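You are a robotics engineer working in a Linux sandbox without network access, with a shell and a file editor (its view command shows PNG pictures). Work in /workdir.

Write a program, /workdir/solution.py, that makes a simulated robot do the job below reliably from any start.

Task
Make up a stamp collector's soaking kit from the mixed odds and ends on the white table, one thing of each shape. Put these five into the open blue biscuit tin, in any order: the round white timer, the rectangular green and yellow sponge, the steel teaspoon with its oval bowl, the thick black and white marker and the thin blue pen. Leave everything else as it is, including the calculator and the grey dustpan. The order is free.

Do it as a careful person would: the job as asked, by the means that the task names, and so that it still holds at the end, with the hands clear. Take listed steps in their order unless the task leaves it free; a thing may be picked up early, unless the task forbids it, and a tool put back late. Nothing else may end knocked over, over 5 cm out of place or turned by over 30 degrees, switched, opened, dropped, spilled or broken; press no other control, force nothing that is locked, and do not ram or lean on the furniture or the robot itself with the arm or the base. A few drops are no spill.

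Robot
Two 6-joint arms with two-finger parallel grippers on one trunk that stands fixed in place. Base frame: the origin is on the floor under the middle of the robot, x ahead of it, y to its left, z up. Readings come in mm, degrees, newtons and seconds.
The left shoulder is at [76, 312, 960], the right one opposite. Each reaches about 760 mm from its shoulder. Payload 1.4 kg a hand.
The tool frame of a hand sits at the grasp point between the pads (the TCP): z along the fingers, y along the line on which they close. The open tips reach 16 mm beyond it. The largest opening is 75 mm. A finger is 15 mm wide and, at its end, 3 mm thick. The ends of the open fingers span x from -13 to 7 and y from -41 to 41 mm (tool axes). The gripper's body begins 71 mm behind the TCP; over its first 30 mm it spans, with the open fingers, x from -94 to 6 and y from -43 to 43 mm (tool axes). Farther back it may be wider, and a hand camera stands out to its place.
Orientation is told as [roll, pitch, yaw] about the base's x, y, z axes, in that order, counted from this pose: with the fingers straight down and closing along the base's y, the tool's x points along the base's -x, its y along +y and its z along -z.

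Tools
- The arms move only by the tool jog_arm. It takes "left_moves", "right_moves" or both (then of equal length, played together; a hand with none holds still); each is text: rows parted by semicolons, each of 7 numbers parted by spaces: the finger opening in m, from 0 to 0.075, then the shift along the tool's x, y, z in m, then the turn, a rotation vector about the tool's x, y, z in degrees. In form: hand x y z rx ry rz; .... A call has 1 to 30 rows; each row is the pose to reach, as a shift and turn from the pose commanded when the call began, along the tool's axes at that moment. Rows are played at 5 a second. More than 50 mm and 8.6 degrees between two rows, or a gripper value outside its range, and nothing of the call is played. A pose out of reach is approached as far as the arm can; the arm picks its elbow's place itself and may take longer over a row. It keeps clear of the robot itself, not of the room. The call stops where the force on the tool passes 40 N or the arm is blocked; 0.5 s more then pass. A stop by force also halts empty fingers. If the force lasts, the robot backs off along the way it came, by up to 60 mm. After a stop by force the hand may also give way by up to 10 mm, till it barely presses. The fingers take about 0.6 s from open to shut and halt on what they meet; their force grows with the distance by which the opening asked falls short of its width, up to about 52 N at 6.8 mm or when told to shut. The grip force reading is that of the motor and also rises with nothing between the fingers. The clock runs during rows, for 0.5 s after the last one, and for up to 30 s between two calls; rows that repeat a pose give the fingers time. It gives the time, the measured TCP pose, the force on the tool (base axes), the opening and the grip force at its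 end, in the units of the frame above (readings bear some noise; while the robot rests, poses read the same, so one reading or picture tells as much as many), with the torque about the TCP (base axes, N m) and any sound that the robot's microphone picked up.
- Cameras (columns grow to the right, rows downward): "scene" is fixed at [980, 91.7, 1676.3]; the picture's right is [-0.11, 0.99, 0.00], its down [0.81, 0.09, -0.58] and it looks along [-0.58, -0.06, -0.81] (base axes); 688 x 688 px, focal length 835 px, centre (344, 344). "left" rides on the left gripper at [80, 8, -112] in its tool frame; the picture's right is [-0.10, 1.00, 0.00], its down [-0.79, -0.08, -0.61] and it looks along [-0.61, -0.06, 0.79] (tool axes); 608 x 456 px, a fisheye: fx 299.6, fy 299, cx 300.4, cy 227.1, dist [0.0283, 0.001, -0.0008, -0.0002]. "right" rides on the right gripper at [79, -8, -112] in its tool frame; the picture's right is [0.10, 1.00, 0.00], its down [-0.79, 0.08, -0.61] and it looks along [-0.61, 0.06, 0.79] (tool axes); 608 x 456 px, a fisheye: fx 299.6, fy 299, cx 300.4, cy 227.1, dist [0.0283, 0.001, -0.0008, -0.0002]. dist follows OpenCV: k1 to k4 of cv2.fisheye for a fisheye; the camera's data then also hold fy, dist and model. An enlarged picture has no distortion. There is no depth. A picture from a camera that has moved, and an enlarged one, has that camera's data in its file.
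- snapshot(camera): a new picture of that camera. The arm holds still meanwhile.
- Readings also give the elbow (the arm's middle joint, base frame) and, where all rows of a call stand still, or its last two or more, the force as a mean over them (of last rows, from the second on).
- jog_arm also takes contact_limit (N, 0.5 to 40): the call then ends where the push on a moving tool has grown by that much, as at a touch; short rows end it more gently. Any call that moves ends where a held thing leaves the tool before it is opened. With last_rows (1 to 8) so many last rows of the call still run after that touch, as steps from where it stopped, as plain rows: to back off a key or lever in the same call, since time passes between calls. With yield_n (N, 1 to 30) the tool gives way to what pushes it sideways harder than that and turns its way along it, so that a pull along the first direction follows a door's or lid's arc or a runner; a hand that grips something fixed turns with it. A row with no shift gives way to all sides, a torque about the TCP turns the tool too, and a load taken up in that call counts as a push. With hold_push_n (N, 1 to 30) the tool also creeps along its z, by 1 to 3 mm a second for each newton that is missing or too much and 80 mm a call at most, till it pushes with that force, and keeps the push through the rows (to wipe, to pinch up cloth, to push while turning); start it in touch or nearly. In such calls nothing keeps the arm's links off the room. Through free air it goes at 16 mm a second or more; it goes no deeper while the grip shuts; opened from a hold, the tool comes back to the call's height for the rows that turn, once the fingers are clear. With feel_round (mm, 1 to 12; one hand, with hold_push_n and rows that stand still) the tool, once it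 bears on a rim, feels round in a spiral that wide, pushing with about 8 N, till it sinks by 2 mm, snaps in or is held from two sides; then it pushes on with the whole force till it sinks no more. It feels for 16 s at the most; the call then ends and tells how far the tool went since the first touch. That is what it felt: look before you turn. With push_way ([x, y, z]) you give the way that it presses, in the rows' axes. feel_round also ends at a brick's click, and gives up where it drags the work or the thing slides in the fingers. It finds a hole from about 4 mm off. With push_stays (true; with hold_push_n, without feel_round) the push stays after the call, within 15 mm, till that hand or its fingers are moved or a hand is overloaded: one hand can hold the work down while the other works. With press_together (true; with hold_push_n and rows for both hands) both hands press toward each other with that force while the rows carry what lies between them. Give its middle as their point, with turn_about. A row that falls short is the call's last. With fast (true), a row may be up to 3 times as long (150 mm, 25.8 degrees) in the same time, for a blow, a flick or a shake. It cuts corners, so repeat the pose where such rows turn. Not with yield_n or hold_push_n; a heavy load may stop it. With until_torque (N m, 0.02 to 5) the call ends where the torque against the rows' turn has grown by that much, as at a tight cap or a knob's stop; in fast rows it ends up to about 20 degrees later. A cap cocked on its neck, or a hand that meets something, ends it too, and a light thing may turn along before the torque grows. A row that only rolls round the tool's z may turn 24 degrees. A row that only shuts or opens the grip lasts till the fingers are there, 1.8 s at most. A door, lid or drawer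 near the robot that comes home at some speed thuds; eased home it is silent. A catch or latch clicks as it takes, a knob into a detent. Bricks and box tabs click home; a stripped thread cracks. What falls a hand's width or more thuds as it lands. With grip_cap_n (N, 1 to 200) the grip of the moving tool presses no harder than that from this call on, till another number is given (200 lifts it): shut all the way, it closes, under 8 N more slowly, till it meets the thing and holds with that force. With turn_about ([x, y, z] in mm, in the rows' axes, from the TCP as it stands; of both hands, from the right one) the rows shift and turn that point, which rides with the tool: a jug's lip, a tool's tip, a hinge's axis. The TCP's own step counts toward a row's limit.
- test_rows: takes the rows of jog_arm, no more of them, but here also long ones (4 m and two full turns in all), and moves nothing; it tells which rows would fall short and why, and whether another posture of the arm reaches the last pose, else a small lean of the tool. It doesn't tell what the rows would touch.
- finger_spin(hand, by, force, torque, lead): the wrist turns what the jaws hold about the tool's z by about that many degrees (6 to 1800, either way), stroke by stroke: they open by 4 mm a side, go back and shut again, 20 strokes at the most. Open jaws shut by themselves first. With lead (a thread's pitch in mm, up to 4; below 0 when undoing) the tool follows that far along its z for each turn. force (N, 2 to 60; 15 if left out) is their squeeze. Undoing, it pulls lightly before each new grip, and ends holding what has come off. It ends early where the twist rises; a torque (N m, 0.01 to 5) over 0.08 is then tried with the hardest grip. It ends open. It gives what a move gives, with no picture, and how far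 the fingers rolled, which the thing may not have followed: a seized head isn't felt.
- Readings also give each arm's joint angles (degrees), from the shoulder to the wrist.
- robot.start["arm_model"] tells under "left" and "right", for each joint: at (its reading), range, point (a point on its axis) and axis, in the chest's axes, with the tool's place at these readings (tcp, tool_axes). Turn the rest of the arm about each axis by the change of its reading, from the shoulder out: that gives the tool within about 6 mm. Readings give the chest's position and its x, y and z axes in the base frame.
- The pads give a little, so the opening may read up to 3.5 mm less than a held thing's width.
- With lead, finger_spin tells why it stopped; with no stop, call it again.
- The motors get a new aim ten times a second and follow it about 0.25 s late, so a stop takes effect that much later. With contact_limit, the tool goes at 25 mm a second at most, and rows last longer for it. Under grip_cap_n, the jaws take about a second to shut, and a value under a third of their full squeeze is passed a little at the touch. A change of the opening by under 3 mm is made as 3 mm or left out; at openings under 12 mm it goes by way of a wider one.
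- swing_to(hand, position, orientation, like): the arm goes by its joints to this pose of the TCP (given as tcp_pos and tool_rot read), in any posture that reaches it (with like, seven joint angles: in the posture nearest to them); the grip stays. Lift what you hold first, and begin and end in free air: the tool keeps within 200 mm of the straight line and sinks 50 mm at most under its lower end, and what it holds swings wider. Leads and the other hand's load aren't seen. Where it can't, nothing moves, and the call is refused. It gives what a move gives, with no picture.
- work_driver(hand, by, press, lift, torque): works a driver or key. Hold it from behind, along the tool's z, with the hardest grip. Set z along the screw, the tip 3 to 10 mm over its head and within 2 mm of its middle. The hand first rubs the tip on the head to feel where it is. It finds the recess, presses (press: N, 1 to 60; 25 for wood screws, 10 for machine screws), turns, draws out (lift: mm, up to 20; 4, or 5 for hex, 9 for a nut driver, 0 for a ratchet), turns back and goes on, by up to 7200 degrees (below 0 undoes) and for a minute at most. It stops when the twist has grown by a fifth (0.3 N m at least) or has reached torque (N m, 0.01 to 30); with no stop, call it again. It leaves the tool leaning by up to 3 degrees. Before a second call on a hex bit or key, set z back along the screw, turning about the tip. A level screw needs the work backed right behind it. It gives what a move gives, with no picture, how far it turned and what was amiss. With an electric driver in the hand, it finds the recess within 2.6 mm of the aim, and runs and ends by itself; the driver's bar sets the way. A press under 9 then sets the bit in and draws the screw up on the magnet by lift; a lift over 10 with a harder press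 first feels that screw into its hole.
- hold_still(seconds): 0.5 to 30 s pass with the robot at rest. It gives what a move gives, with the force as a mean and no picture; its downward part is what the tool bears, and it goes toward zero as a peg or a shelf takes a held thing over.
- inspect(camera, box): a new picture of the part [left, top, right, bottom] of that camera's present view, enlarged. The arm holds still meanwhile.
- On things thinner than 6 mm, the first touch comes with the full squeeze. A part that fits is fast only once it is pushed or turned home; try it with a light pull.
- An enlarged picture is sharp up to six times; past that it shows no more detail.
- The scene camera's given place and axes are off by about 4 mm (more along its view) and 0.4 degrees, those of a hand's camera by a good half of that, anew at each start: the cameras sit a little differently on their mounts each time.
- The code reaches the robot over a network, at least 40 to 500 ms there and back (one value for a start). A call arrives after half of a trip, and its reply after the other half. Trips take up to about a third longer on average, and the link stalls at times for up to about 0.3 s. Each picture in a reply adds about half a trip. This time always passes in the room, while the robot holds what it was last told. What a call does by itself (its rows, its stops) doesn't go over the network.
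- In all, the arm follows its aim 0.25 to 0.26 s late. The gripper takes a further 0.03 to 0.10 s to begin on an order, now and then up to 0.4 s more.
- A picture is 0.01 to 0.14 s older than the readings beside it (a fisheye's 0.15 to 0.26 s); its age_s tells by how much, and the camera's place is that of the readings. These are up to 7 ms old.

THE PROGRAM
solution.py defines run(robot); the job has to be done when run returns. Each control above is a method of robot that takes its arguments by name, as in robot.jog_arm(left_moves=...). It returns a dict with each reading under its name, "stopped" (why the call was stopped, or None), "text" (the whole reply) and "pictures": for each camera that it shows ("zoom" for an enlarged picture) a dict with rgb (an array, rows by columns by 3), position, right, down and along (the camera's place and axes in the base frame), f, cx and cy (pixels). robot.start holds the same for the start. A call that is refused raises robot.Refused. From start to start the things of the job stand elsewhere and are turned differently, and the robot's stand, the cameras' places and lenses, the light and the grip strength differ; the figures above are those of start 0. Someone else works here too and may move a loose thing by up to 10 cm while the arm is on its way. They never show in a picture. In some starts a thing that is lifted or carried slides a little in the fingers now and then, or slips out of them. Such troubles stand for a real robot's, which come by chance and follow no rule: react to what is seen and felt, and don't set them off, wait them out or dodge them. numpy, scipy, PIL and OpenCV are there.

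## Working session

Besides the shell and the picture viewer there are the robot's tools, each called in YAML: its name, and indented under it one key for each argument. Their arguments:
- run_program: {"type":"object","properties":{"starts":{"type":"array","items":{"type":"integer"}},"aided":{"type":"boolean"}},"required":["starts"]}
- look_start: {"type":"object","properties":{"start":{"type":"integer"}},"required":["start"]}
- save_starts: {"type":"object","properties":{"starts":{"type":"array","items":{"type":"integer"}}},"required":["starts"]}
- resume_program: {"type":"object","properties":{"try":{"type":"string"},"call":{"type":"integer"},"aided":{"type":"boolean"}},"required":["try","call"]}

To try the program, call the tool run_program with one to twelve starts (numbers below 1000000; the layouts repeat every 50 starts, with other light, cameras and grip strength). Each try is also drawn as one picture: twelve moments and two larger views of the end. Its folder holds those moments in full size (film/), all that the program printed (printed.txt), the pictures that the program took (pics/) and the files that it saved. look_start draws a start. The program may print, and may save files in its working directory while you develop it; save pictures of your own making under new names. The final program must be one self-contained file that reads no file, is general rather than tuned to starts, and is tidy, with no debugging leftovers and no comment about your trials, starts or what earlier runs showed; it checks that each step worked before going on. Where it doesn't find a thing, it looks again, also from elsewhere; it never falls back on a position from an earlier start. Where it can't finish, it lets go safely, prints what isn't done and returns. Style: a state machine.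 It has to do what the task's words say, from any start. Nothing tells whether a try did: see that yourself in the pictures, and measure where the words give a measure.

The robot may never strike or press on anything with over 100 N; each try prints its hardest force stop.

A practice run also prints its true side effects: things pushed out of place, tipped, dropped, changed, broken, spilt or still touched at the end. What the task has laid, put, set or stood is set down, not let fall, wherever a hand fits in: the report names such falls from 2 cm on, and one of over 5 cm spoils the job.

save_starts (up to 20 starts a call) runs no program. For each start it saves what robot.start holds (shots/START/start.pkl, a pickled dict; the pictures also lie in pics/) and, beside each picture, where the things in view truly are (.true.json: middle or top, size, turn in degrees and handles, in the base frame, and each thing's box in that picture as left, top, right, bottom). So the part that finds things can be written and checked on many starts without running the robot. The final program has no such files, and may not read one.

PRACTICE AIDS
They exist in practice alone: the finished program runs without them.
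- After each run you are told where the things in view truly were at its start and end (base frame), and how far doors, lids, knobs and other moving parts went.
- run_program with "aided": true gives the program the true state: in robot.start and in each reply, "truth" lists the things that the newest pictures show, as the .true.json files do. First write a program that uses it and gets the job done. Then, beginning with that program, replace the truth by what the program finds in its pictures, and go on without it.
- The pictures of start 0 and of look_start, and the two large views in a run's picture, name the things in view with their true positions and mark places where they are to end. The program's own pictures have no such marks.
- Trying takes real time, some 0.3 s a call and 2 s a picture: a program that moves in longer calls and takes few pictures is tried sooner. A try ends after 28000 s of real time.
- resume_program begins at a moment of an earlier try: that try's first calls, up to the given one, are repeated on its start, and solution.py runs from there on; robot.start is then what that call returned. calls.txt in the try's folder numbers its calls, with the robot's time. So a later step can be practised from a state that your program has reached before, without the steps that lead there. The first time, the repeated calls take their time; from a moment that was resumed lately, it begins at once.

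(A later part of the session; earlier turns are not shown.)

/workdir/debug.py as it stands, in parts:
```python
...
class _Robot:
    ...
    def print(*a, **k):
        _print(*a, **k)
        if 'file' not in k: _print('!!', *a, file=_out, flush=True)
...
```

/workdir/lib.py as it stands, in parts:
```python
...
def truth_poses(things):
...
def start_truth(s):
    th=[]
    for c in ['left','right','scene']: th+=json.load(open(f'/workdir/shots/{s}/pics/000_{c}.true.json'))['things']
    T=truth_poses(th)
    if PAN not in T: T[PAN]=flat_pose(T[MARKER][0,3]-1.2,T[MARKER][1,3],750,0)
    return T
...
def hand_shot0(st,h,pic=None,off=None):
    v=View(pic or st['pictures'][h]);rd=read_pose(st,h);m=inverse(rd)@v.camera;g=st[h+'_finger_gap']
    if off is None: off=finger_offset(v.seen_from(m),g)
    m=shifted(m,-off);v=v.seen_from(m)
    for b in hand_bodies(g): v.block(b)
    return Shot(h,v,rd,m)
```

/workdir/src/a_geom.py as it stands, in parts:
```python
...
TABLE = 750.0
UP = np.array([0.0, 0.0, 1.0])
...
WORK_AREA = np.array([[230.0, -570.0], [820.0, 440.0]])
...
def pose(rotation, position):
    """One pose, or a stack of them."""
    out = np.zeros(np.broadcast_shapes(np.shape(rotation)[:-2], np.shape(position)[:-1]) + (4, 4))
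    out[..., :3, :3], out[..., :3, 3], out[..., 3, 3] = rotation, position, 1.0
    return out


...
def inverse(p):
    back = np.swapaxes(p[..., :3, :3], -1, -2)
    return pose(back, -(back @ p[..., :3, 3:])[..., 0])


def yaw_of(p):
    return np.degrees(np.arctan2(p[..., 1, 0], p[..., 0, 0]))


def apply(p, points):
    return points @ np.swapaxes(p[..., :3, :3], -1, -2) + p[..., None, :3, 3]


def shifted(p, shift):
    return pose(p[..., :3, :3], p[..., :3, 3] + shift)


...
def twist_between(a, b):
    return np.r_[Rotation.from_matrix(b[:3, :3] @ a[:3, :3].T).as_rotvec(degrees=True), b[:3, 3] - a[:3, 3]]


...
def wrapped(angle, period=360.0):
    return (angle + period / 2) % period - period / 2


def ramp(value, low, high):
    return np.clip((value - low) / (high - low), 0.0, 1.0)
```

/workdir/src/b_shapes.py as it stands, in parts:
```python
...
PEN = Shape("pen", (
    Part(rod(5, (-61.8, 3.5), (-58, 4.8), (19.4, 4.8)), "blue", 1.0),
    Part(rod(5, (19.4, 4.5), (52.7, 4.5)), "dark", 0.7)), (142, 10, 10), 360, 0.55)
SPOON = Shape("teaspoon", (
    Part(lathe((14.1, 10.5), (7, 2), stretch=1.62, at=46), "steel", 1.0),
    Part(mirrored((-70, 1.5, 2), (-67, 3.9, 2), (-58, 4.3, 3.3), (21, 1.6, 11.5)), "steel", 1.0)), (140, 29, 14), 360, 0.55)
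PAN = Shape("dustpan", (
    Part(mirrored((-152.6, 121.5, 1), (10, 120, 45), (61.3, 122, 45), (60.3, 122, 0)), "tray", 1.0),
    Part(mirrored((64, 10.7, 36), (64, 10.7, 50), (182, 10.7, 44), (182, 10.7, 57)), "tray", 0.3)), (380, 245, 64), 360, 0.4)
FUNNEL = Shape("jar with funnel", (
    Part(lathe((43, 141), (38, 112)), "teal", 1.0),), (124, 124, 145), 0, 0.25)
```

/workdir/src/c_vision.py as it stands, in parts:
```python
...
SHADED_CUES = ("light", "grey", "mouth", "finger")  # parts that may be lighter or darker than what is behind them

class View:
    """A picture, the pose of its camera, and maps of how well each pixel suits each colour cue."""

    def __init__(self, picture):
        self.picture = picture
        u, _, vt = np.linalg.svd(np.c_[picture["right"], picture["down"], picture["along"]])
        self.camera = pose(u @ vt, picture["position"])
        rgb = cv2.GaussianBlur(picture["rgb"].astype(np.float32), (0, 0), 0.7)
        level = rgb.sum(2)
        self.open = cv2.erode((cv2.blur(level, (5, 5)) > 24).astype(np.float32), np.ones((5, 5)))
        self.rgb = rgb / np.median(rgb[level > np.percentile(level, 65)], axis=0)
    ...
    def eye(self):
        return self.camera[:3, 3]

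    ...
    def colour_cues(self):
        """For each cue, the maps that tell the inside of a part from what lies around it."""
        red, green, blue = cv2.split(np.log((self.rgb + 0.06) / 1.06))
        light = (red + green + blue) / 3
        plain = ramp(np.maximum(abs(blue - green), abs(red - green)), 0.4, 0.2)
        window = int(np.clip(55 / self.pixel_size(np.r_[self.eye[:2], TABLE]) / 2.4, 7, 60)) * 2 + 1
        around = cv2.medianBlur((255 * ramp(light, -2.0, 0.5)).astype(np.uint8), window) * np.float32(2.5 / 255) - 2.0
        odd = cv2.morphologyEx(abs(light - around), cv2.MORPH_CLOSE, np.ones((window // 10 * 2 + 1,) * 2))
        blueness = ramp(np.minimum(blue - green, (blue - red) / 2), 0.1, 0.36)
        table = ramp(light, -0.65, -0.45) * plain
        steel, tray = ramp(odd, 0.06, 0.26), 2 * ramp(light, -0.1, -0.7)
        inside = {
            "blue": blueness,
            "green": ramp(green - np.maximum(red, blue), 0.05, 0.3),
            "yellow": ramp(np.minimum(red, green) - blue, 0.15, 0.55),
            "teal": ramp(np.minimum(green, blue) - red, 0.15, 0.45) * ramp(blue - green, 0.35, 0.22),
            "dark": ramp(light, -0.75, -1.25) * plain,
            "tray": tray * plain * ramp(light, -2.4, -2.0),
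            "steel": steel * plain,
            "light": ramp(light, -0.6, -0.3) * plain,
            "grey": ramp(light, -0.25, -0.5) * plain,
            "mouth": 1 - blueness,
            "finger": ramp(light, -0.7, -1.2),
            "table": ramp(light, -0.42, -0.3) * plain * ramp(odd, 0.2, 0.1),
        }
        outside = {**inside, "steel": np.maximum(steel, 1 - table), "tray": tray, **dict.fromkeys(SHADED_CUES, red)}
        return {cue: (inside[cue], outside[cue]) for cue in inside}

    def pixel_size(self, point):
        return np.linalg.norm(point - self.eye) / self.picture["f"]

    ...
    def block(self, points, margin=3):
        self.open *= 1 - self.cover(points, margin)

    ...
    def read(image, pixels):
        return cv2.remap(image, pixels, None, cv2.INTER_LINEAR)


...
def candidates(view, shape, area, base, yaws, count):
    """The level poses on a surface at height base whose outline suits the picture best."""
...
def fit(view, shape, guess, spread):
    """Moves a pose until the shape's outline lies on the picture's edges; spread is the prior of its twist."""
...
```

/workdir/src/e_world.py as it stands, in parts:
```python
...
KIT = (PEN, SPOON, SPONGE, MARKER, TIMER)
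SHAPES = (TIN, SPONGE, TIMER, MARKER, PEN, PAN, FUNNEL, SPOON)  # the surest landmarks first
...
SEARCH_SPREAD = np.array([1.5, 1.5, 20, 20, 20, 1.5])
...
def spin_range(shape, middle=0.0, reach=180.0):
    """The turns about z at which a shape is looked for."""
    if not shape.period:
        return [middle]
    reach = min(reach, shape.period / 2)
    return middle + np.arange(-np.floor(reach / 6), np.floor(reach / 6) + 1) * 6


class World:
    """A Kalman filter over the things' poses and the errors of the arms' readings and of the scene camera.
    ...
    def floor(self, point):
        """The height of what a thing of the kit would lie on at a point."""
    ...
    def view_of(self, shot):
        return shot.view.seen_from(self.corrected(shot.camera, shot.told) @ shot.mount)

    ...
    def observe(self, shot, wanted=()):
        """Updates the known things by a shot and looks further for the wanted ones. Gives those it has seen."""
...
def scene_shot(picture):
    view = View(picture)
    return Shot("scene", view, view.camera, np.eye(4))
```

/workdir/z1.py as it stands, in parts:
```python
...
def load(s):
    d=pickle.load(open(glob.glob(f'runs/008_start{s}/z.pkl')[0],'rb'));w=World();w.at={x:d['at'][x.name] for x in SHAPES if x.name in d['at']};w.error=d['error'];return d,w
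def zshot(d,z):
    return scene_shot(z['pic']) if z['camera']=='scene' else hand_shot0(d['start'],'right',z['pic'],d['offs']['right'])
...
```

View /workdir/pics/m.png

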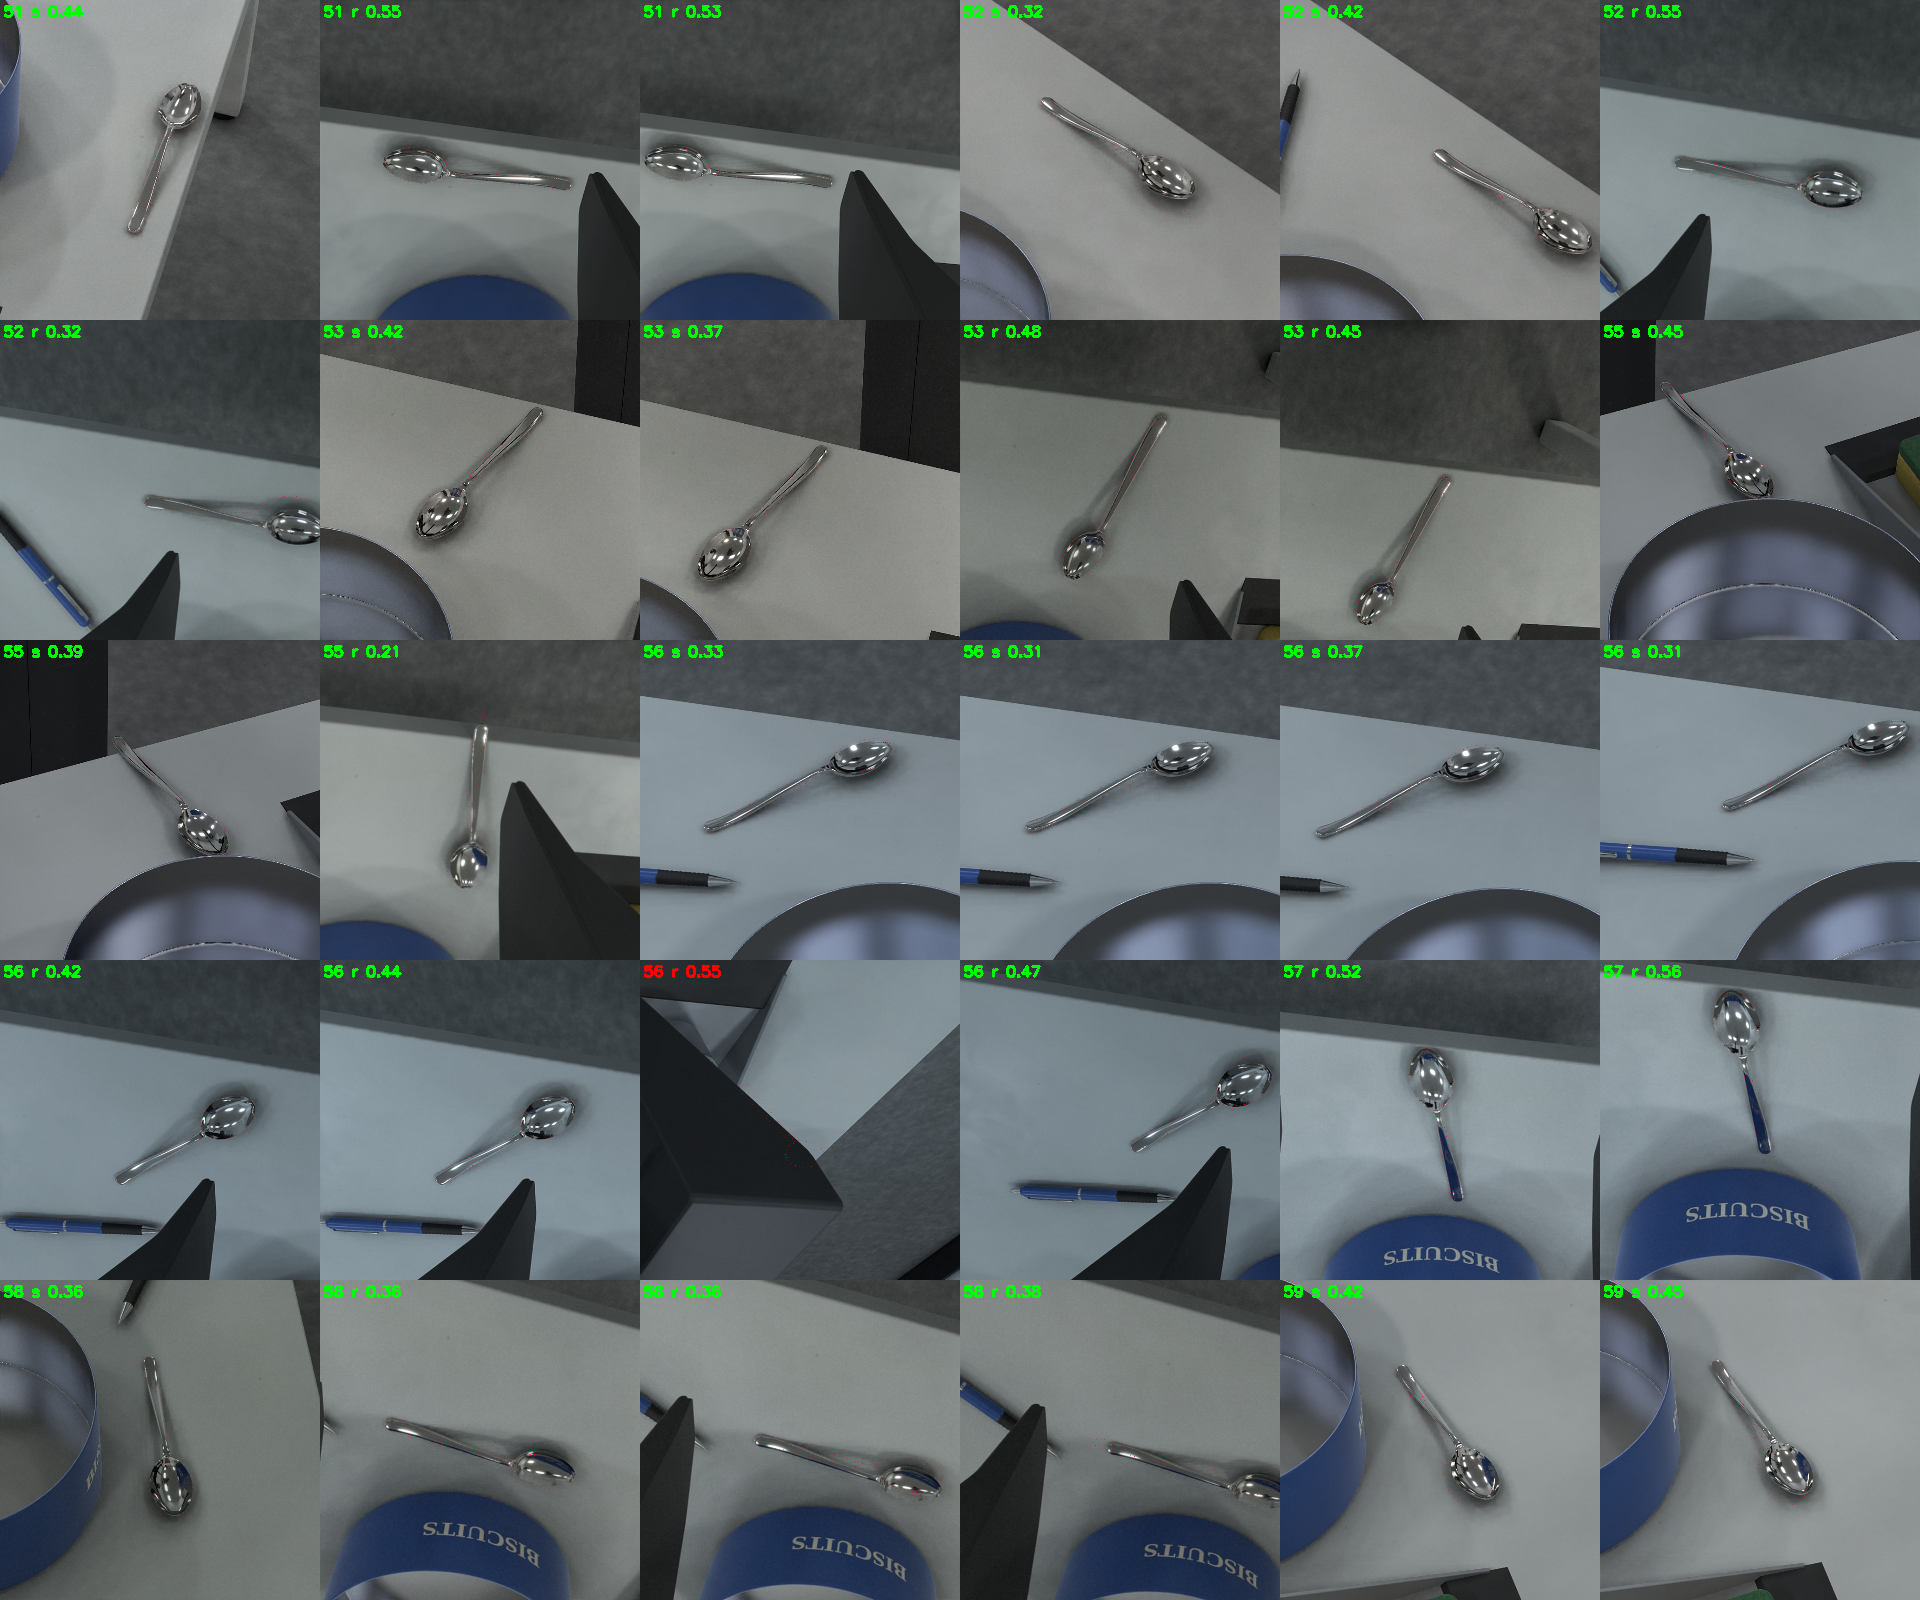

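```bash
cd /workdir && cat > z2.py <<'E'
from z1 import *
import lib
old=View.colour_cues
P=dict(lo=.06,hi=.14,k=9,er=1,mix=0.)
def cues(self):
    c=old(self)
    logs=np.log((self.rgb+0.06)/1.06);light=logs.mean(2);red,green,blue=cv2.split(logs)
    plain = ramp(np.maximum(abs(blue - green), abs(red - green)), 0.4, 0.2)
    px=self.pixel_size(self.eye+self.camera[:3,2]*(self.eye[2]-TABLE)/max(-self.camera[2,2],.5)) if self.eye[2]>TABLE else 180/self.picture['f']
    k=int(np.clip(P['k']/px/2,1,15))*2+1
    g=cv2.morphologyEx(light,cv2.MORPH_GRADIENT,np.ones((3,3)))
    if P['mix']: g=abs(light-cv2.GaussianBlur(light,(0,0),P['mix']))*3
    busy=cv2.morphologyEx(ramp(g,P['lo'],P['hi']),cv2.MORPH_CLOSE,cv2.getStructuringElement(cv2.MORPH_ELLIPSE,(k,k)))
    if P['er']: busy=cv2.erode(busy,np.ones((3,3)))
    c['steel']=(busy,np.maximum(busy,1-ramp(light,-.85,-.65)*plain))
    return c
View.colour_cues=cues
def evaluate(v,w,T,area,n):
    for other, at in w.at.items():
        for part in other.parts: v.block(apply(at, part.points), 1)
    ss=[fit(v,SPOON,fit(v,SPOON,g,SEARCH_SPREAD).pose,SEARCH_SPREAD) for g in candidates(v,SPOON,area,TABLE,spin_range(SPOON),n)]
    ss=[s for s in ss if s.shown>.5 and v.pixel_size(s.pose[:3,3])<2]
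    ok=lambda s:np.linalg.norm(s.pose[:2,3]-T[:2,3])<15 and abs(wrapped(yaw_of(s.pose)-yaw_of(T)))<10
    return max([s.match for s in ss if ok(s)]+[0]),max([s.match for s in ss if not ok(s)]+[0])
if __name__=='__main__':
  for a in sys.argv[1:]:
    P.update(eval('dict(%s)'%a));R={k:[] for k in('s','r','zs','zr')}
    for s in [51,52,53,55,56,57,58,59,61,62,63,64]:
        d,w=load(s);T=truth_poses(d['truth'])[SPOON];st=d['start']
        R['s'].append(evaluate(w.view_of(scene_shot(st['pictures']['scene'])),w,T,WORK_AREA,5))
        R['r'].append(evaluate(w.view_of(hand_shot0(st,'right')),w,T,WORK_AREA,5))
        for c in('scene','right'):
            R['z'+c[0]].append(np.max([evaluate(w.view_of(zshot(d,z)),w,T,z['pose'][:2,3]+[[-30],[30]],2) for z in d['zooms'] if z['camera']==c],0))
    print(P)
    for k,v in R.items(): print(' ',k,'true',(np.array(v)[:,0]*100).astype(int),'false',(np.array(v)[:,1]*100).astype(int),flush=True)
E
(python3 z2.py "lo=.06,hi=.14" > /tmp/a.txt &  python3 z2.py "lo=.1,hi=.22" > /tmp/b.txt; wait); cat /tmp/a.txt /tmp/b.txt
```

```text
{'lo': 0.06, 'hi': 0.14, 'k': 9, 'er': 1, 'mix': 0.0}
  s true [56 55 51 46  0  0 52 40 61 52 66 57] false [40 35 30 42 39 47 47 39 45 41 40  0]
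  r true [74 74 60  0 67 91  0  0 62 60 73  0] false [44 53 46  0 52 30 55 47 45 55 37 43]
  zs true [57 57 57 62 57 38 38 68 68 67 74 67] false [35 35 48 32 24 37 37 40 60 41 41 32]
  zr true [65 75 61 66 80 82 45 60 72 59 70  0] false [35 43 32 24 32 29 25 20 23 28 25 40]
{'lo': 0.1, 'hi': 0.22, 'k': 9, 'er': 1, 'mix': 0.0}
  s true [65 63 67 52 60 42 72 49 67 67 73 81] false [42 25 33 47 37 33 41 36 67 35 37 39]
  r true [77 77 77 78 76 89 60 79 52 78 66  0] false [ 0  0  0  0 39  0 40  0 44  0 38 41]
  zs true [77 68 79 67 63 47 75 83 71 81 84 86] false [32 30 21 45 18 23 35 38 42 36 42 28]
  zr true [79 71 74 75 82 87 52 64 87 74 76  0] false [28 35 37 24 26 31 25 17 39 25 25 35]
```

```bash
cd /workdir && (python3 z2.py "lo=.13,hi=.28" "lo=.1,hi=.22,er=0" > /tmp/a.txt &  python3 z2.py "lo=.1,hi=.22,k=6"  "lo=.1,hi=.22,k=12" > /tmp/b.txt; wait); cat /tmp/a.txt /tmp/b.txt
```

```text
{'lo': 0.13, 'hi': 0.28, 'k': 9, 'er': 1, 'mix': 0.0}
  s true [64 69 65 48 67 49 67 51 61 62 74 78] false [33 30 31 30 34 27 39 36 55 39 39 38]
  r true [74 79 75 82 70 86 59 79 49 78 58  0] false [34 20 32  0 35  0  0 32  0  0 24 31]
  zs true [80 71 80 66 61 50 80 81 68 79 82 82] false [30 25 47 41 12 18 20 33 31 33 39 30]
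  zr true [76 67 76 75 77 83 49 57 89 77 66  0] false [21 41 38 29 20 34 21 12 38 26 21 35]
{'lo': 0.1, 'hi': 0.22, 'k': 9, 'er': 0, 'mix': 0.0}
  s true [67 73 72  0 62  0 78 59 68 72 75 85] false [38 25 27 37 40 44 22 23  0 32 48  0]
  r true [83 84 81  0 84 89  0 79  0 80 79  0] false [ 0 35  0  0  0  0  0 43 39  0  0 46]
  zs true [80 68 83 66 65 50 72 82 68 83 86 86] false [34 34 30 39 17 30 36 40 34 38 41 28]
  zr true [82 74 72 76 82 88 53 65 87 80 78  0] false [24 42 34 26 36 26 26 23 39 26 31 32]
{'lo': 0.1, 'hi': 0.22, 'k': 6, 'er': 1, 'mix': 0.0}
  s true [67 68 67 49 61 47 71 52 66 68 71 85] false [33 30 29 36 38 46 30 36 21 45 39 37]
  r true [77 83 77 82 77 88 62 85 52 79 66  0] false [ 0  0  0  0  0  0  0  0  0  0  0 38]
  zs true [78 68 80 67 61 45 76 80 62 82 82 85] false [32 30 21 40 17 37 30 41 29 36 48 33]
  zr true [67 65 72 74 82 84 54 62 83 75 73  0] false [31 33 37 31 27 35 24 36 40 23 26 35]
{'lo': 0.1, 'hi': 0.22, 'k': 12, 'er': 1, 'mix': 0.0}
  s true [59 61 67 51 56  0 76 48 64 67 73 83] false [41 42 30 48 35 40 44 33 72 35 41 31]
  r true [76 77 72 75 76 89 59 79 54 75 68  0] false [44 35 36  0 39 32 40 32 42  0 38 42]
  zs true [75 68 80 65 60 47 75 82 70 81 83 85] false [32 30 29 39 20 22 35 38 51 40 38 31]
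  zr true [75 72 75 72 83 88 53 63 88 76 75  0] false [42 34 36 26 25 30 18 20 39 25 22 35]
```

```bash
cd /workdir && cp -r src src_v1 && python3 - <<'E'
import re
p='src/c_vision.py';s=open(p).read()
old=s[s.index('        window = int(np.clip(55'):s.index('        inside = {')]
new='''        pixel = self.pixel_size(np.r_[self.eye[:2], TABLE])
        contrast = cv2.morphologyEx(light, cv2.MORPH_GRADIENT, disc(1))
        busy = cv2.morphologyEx(ramp(contrast, 0.11, 0.24), cv2.MORPH_CLOSE, disc(np.clip(3.5 / pixel, 1, 15)))
        steel = cv2.erode(busy, disc(1))
        blueness = ramp(np.minimum(blue - green, (blue - red) / 2), 0.1, 0.36)
        tray = 2 * ramp(light, -0.1, -0.7)
'''
s=s.replace(old,new)
s=s.replace('''"steel": steel * plain,''','''"steel": steel,''')
s=s.replace('''plain * ramp(odd, 0.2, 0.1),''','''plain * (1 - busy),''')
s=s.replace('''        outside = {**inside, "steel": np.maximum(steel, 1 - table), "tray": tray, **dict.fromkeys(SHADED_CUES, red)}
''','''        outside = {**inside, **dict.fromkeys(SHADED_CUES, red), "tray": tray,
                   "steel": np.maximum(steel, 1 - ramp(light, -0.85, -0.65) * plain)}
''')
s=s.replace('''

class View:''','''

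def disc(radius):
    """A round mask for growing and shrinking regions."""
    span = np.arange(-int(radius), int(radius) + 1)
    return (np.hypot(span[:, None], span) <= int(radius) + 0.5).astype(np.uint8)


class View:''',1)
open(p,'w').write(s)
E
cat > test_false.py <<'E'
from lib import *
# true and false matches with the true thing masked out
R={}
for s in map(int,sys.argv[1:]):
    st=pickle.load(open(f'shots/{s}/start.pkl','rb'));T=start_truth(s);w=World()
    shots=[scene_shot(st['pictures']['scene']),hand_shot0(st,'right'),hand_shot0(st,'left')]
    for sh in shots: w.observe(sh,[x for x in SHAPES[:-1] if x not in w.at])
    for sh in shots:
        for x in KIT:
            v=w.view_of(sh)
            for o,at in w.at.items():
                if o is not x and o is not PAN:
                    for part in o.parts: v.block(apply(at,part.points),1)
            ss=[]
            for g in candidates(v,x,WORK_AREA,TABLE,spin_range(x),6):
                g=shifted(g,(w.floor(g[:3,3])-TABLE)*UP);ss.append(fit(v,x,fit(v,x,g,SEARCH_SPREAD).pose,SEARCH_SPREAD))
            for q in ss:
                d=np.linalg.norm(q.pose[:2,3]-T[x][:2,3]);ok=d<14 and (not x.period or abs(wrapped(yaw_of(q.pose)-yaw_of(T[x]),x.period))<10)
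                R.setdefault(x.name,[]).append((s,sh.camera,'T' if ok else 'N' if d<70 else 'F',q.match,q.shown,v.pixel_size(q.pose[:3,3]),q.pose[:2,3]))
pickle.dump(R,open(f'/tmp/false{sys.argv[1]}.pkl','wb'))
E
(python3 test_false.py $(seq 0 14) & python3 test_false.py $(seq 15 29); wait)
cat > /tmp/rep.py <<'E'
import pickle,numpy as np
np.set_printoptions(linewidth=220,suppress=True)
R=pickle.load(open('/tmp/false0.pkl','rb'))
for k,v in pickle.load(open('/tmp/false15.pkl','rb')).items(): R[k]+=v
for k,v in R.items():
    v=[r for r in v if r[4]>.5 and r[5]<2]
    print(k)
    for c in('scene','right','left'):
        t=[int(100*max([r[3] for r in v if r[0]==s and r[1]==c and r[2]=='T']+[0])) for s in range(30)]
        if any(t): print('  ',c,*t)
    print('   false',[(r[0],r[1][0],round(float(r[3]),2),round(r[4],1),*r[6].round().astype(int).tolist()) for r in sorted(v,key=lambda r:-r[3]) if r[2]=='F'][:7])
E
python3 /tmp/rep.py
```

```text
pen
   scene 92 90 95 68 94 93 94 94 93 80 95 98 92 92 88 91 92 89 90 96 96 90 97 89 86 95 80 85 74 87
   right 92 0 80 88 91 86 95 0 93 94 0 70 91 79 0 90 0 96 93 0 0 93 77 85 87 95 96 91 87 94
   false [(27, 'r', 0.37, 0.6, 426, -253), (16, 's', 0.35, 0.7, 610, -326), (7, 's', 0.23, 0.6, 301, 361), (4, 's', 0.23, 1.0, 371, -315), (7, 's', 0.23, 0.7, 301, 361), (8, 'r', 0.23, 0.6, 482, -262), (17, 's', 0.22, 0.9, 520, -285)]
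teaspoon
   scene 63 64 48 58 52 44 62 64 83 0 60 62 63 60 0 54 72 63 77 58 81 0 73 60 71 67 34 0 75 0
   right 63 80 79 74 83 69 69 82 71 81 63 0 68 63 75 61 77 69 67 57 65 68 62 66 86 73 68 65 81 75
   left 0 0 0 0 0 0 0 0 0 0 0 53 0 0 0 70 0 0 0 0 0 0 0 0 0 0 0 0 0 0
   false [(24, 's', 0.58, 0.6, 465, 62), (19, 's', 0.53, 1.0, 786, 131), (11, 's', 0.53, 1.0, 694, 140), (27, 's', 0.52, 0.6, 445, 221), (19, 's', 0.52, 1.0, 793, 138), (20, 's', 0.52, 1.0, 805, 177), (9, 's', 0.51, 0.6, 528, 114)]
sponge
   scene 98 99 95 99 99 98 98 97 98 99 99 81 97 99 88 99 98 99 99 97 99 99 99 94 99 92 99 95 99 99
   right 97 0 0 0 98 0 0 0 0 0 0 96 97 0 0 96 0 97 0 0 0 99 0 0 98 0 0 0 97 0
   left 98 0 0 0 0 0 98 0 0 0 0 98 0 0 0 0 0 0 94 0 0 93 0 0 0 0 0 0 0 0
   false [(18, 'l', 0.27, 0.6, 626, 314), (23, 's', 0.24, 0.6, 721, 295), (10, 's', 0.24, 0.6, 721, 303), (15, 's', 0.24, 0.6, 661, 290), (15, 's', 0.24, 0.5, 651, 316), (15, 'l', 0.24, 0.8, 669, 306), (24, 's', 0.23, 0.5, 702, 294)]
marker
   scene 91 96 94 80 92 87 77 98 88 94 89 90 83 87 91 93 82 97 95 93 81 95 92 91 92 85 94 94 94 96
   left 0 0 0 0 0 0 0 0 0 0 0 0 0 0 0 0 0 0 80 0 0 0 0 0 0 0 0 0 0 0
   false [(8, 's', 0.48, 1.0, 346, -228), (9, 's', 0.46, 0.7, 539, 28), (5, 'r', 0.45, 0.5, 501, 5), (3, 's', 0.45, 1.0, 515, -412), (13, 's', 0.44, 1.0, 409, -223), (5, 's', 0.44, 1.0, 404, -169), (8, 's', 0.43, 1.0, 344, -288)]
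timer
   scene 98 95 97 92 92 98 95 91 97 96 96 99 92 97 96 98 93 99 94 95 91 98 95 97 97 97 93 97 94 97
   right 0 0 0 0 98 0 0 0 0 0 0 0 0 0 0 0 98 0 96 0 0 0 0 0 0 0 94 0 0 98
   left 0 0 0 0 0 0 0 0 0 0 0 0 0 0 0 0 0 0 97 0 0 0 0 97 95 0 0 0 0 0
   false [(26, 's', 0.64, 0.7, 782, -16), (3, 's', 0.6, 1.0, 776, 27), (16, 's', 0.56, 1.0, 766, -14), (22, 's', 0.56, 1.0, 784, -71), (22, 's', 0.55, 1.0, 812, -70), (18, 's', 0.55, 1.0, 719, -88), (22, 's', 0.54, 1.0, 810, -69)]
```

```bash
cd /workdir && python3 - <<'E'
from lib import *
S=pickle.load(open('runs/007_start0/shots.pkl','rb'));m0={}
D=[]
for i,s in enumerate(S):
    if s['camera']=='scene': continue
    p=s['picture'];u,_,vt=np.linalg.svd(np.c_[p['right'],p['down'],p['along']]);m=inverse(s['told'])@pose(u@vt,p['position'])
    m0.setdefault(s['camera'],m);D.append(twist_between(m0[s['camera']],m))
np.set_printoptions(precision=2);D=np.array(D);print(abs(D).max(0),D.std(0));print({k:v for k,v in S[5]['picture'].items() if k!='rgb'})
d=pickle.load(open('runs/008_start51/z.pkl','rb'));print({k:v for k,v in d['zooms'][5]['pic'].items() if k!='rgb'},d['zooms'][5]['box']);print(d['start'].keys())
E
```

```text
[0.25 0.33 0.36 1.61 1.12 1.03] [0.07 0.08 0.07 0.49 0.49 0.29]
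{'position': array([ 333.3, -139.9,  854.1]), 'right': array([0.46, 0.89, 0.  ]), 'down': array([ 0.37, -0.2 ,  0.91]), 'along': array([ 0.8 , -0.42, -0.43]), 'f': 299.6, 'cx': 300.4, 'cy': 227.1, 'fy': 299.0, 'dist': array([ 0.03,  0.  , -0.  , -0.  ]), 'model': 'fisheye', 'age_s': 0.216}
{'position': array([ 202.2, -187.1, 1137.8]), 'right': array([-0.1 ,  0.99, -0.  ]), 'down': array([0.78, 0.08, 0.62]), 'along': array([ 0.61,  0.06, -0.79]), 'f': 1159.2, 'cx': 110.1, 'cy': 447.0, 'age_s': 0.215} [273, 122, 418, 266]
dict_keys(['stopped', 'text', 'time_s', 'left_tcp_pos', 'left_tool_rot', 'left_force', 'left_wrist_torque', 'left_finger_gap', 'left_finger_force', 'left_joint angles', 'left_elbow', 'right_tcp_pos', 'right_tool_rot', 'right_force', 'right_wrist_torque', 'right_finger_gap', 'right_finger_force', 'right_joint angles', 'right_elbow', 'chest position', 'chest axes', 'truth', 'pictures', 'arm_model'])
```

```bash
cd /workdir && python3 - <<'E'
from lib import *
S=pickle.load(open('runs/007_start0/shots.pkl','rb'))
def white(p):
    rgb=cv2.GaussianBlur(p['rgb'].astype(np.float32),(0,0),.7);l=rgb.sum(2);return np.median(rgb[l>np.percentile(l,65)],axis=0)
for c in('right','left','scene'): print(c,[(i,int(white(s['picture'])[1])) for i,s in enumerate(S) if s['camera']==c])
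for s in (51,52,55,57):
    d=pickle.load(open(f'runs/008_start{s}/z.pkl','rb'));o=[]
    for z in d['zooms']:
        b=z['box'];p=d['start']['pictures'][z['camera']]['rgb'][b[1]:b[3],b[0]:b[2]];o.append('%s%.2f'%(z['camera'][0],z['pic']['rgb'].mean()/p.mean()))
    print(s,*o,[ (z['pic']['along']-d['start']['pictures'][z['camera']]['along']).round(2).tolist() for z in d['zooms'][::3]])
E
```

```text
right [(1, 138), (3, 145), (4, 153), (5, 140), (6, 164), (7, 152), (8, 145), (10, 131), (11, 140), (12, 147), (13, 152), (14, 153), (15, 131), (16, 141), (22, 119), (23, 133), (24, 160), (25, 147), (31, 123), (32, 123), (33, 153), (34, 141), (39, 138), (40, 140), (41, 146), (42, 138)]
left [(2, 103), (18, 129), (19, 140), (20, 115), (21, 124), (26, 128), (27, 132), (28, 118), (29, 115), (30, 114), (35, 128), (36, 129), (37, 124), (38, 123)]
scene [(0, 140), (9, 139), (17, 140), (43, 140)]
51 s0.99 s1.02 s0.99 s0.98 r0.92 r0.96 r1.02 r0.85 [[0.0, 0.0, 0.0], [0.0, 0.0, 0.0], [0.0, 0.0, 0.0]]
52 s0.95 s0.99 s0.93 s0.96 r1.01 r0.89 r0.92 r0.91 [[0.0, 0.0, 0.0], [0.0, 0.0, 0.0], [0.0, 0.0, 0.0]]
55 s0.92 s0.97 s1.00 s0.99 r1.04 r0.94 r0.88 r1.14 [[0.0, 0.0, 0.0], [0.0, 0.0, 0.0], [0.0, 0.0, 0.0]]
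57 s1.01 s1.01 s1.01 s1.00 r0.96 r0.89 r0.94 r0.88 [[0.0, 0.0, 0.0], [0.0, 0.0, 0.0], [0.0, 0.0, 0.0]]
```

```bash
cd /workdir && python3 - <<'E'
import pickle,numpy as np
R=pickle.load(open('/tmp/false0.pkl','rb'))
for k,v in pickle.load(open('/tmp/false15.pkl','rb')).items(): R[k]+=v
for k,v in R.items():
    v=[r for r in v if .25<r[4]<=.5 and r[5]<2]
    print(k,[(r[0],r[1][0],r[2],round(float(r[3]),2),round(r[4],2)) for r in sorted(v,key=lambda r:-r[3]) if r[2]!='T'][:6])
E
python3 - <<'E'
import os;os.chdir('/workdir')
from lib import *
for s in range(30):
    st=pickle.load(open(f'shots/{s}/start.pkl','rb'));T=start_truth(s);w=World();o=f'{s} pen {T[PEN][:2,3].round()} pan {T[PAN][:2,3].round()}'
    for sh in [scene_shot(st['pictures']['scene']),hand_shot0(st,'right')]:
        v=sh.view;ss=[fit(v,FUNNEL,fit(v,FUNNEL,g,SEARCH_SPREAD).pose,SEARCH_SPREAD) for g in candidates(v,FUNNEL,WORK_AREA,TABLE,[0],3)]
        o+=' | '+' '.join('%s %.2f/%.1f'%(q.pose[:2,3].round(),q.match,q.shown) for q in ss if q.match>.15)
    print(o)
E
```

```text
pen [(3, 'r', 'N', 0.83, 0.42), (22, 'r', 'N', 0.68, 0.39), (18, 'r', 'F', 0.54, 0.46), (5, 'r', 'F', 0.44, 0.42)]
teaspoon [(14, 's', 'F', 0.72, 0.26), (27, 's', 'F', 0.66, 0.42), (27, 's', 'F', 0.65, 0.48), (9, 's', 'F', 0.57, 0.5)]
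sponge [(15, 'l', 'N', 0.98, 0.3), (29, 'r', 'N', 0.97, 0.29), (29, 'l', 'N', 0.96, 0.42), (26, 'r', 'N', 0.96, 0.26), (24, 'l', 'N', 0.93, 0.43), (25, 'r', 'N', 0.93, 0.33)]
marker [(18, 'l', 'F', 0.41, 0.46)]
timer []
0 pen [ 397. -261.] pan [570. 220.] | [ 722. -281.] 0.41/0.5 | 
1 pen [ 629. -390.] pan [650. 139.] | [ 772. -330.] 0.49/0.8 [ 772. -330.] 0.49/0.8 | 
2 pen [ 414. -298.] pan [611. 170.] | [ 671. -331.] 0.54/0.4 | 
3 pen [ 457. -334.] pan [594. 170.] | [ 684. -324.] 0.52/1.0 [ 684. -324.] 0.52/1.0 [ 684. -324.] 0.52/1.0 | 
4 pen [ 392. -386.] pan [584. 120.] | [ 676. -368.] 0.50/1.0 [ 676. -367.] 0.49/1.0 | 
5 pen [ 527. -442.] pan [650. 126.] | [ 775. -326.] 0.60/1.0 [ 775. -326.] 0.60/1.0 | 
6 pen [ 463. -321.] pan [597. 120.] | [ 675. -378.] 0.81/0.7 | 
7 pen [ 625. -402.] pan [650. 122.] | [ 788. -331.] 0.45/0.8 [ 788. -331.] 0.45/0.7 | 
8 pen [ 450. -327.] pan [668. 120.] | [ 723. -371.] 0.83/0.8 | 
9 pen [ 525. -355.] pan [668. 170.] | [ 729. -326.] 0.58/1.0 [ 729. -326.] 0.58/1.0 [ 713. -338.] 0.21/1.0 | 
10 pen [ 431. -259.] pan [617. 120.] | [ 677. -374.] 0.75/0.7 | 
11 pen [ 460. -452.] pan [560. 120.] | [ 732. -377.] 0.63/1.0 | 
12 pen [ 455. -351.] pan [600. 125.] | [ 740. -341.] 0.51/1.0 [ 740. -340.] 0.52/1.0 | 
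13 pen [ 538. -448.] pan [637. 120.] | [ 723. -382.] 0.68/1.0 | 
14 pen [ 602. -403.] pan [650. 127.] | [ 787. -317.] 0.50/1.0 [ 787. -317.] 0.51/1.0 | 
15 pen [ 451. -459.] pan [572. 120.] | [ 726. -371.] 0.61/0.9 [ 725. -371.] 0.62/0.9 | 
16 pen [ 544. -353.] pan [583. 120.] | [ 678. -362.] 0.53/1.0 | 
17 pen [ 511. -358.] pan [606. 170.] | [ 669. -318.] 0.57/1.0 [ 669. -318.] 0.57/1.0 | 
18 pen [ 327. -400.] pan [514. 120.] | [ 680. -376.] 0.60/1.0 | 
19 pen [ 542. -390.] pan [670. 120.] | [ 726. -375.] 0.81/1.0 | 
20 pen [ 520. -267.] pan [678. 170.] | [ 786. -321.] 0.74/0.4 [ 786. -321.] 0.75/0.4 | 
21 pen [ 482. -391.] pan [550. 123.] | [ 674. -322.] 0.54/1.0 [ 674. -322.] 0.54/1.0 [ 675. -322.] 0.54/1.0 | 
22 pen [ 542. -364.] pan [600. 130.] | [ 728. -312.] 0.77/1.0 [ 728. -312.] 0.74/1.0 | 
23 pen [ 454. -458.] pan [650.  94.] | [ 772. -369.] 0.54/0.5 | 
24 pen [ 442. -365.] pan [600. 122.] | [ 729. -323.] 0.60/1.0 [ 729. -323.] 0.60/1.0 [ 728. -323.] 0.60/1.0 | 
25 pen [ 466. -328.] pan [619. 170.] | [ 678. -320.] 0.82/1.0 [ 678. -320.] 0.81/1.0 | 
26 pen [ 383. -303.] pan [595. 120.] | [ 680. -357.] 0.59/0.5 | 
27 pen [ 383. -308.] pan [580. 170.] |  | 
28 pen [ 385. -367.] pan [596. 170.] | [ 668. -334.] 0.58/1.0 [ 668. -333.] 0.58/1.0 | 
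29 pen [ 461. -411.] pan [618. 120.] | [ 666. -379.] 0.53/0.5 | 
```

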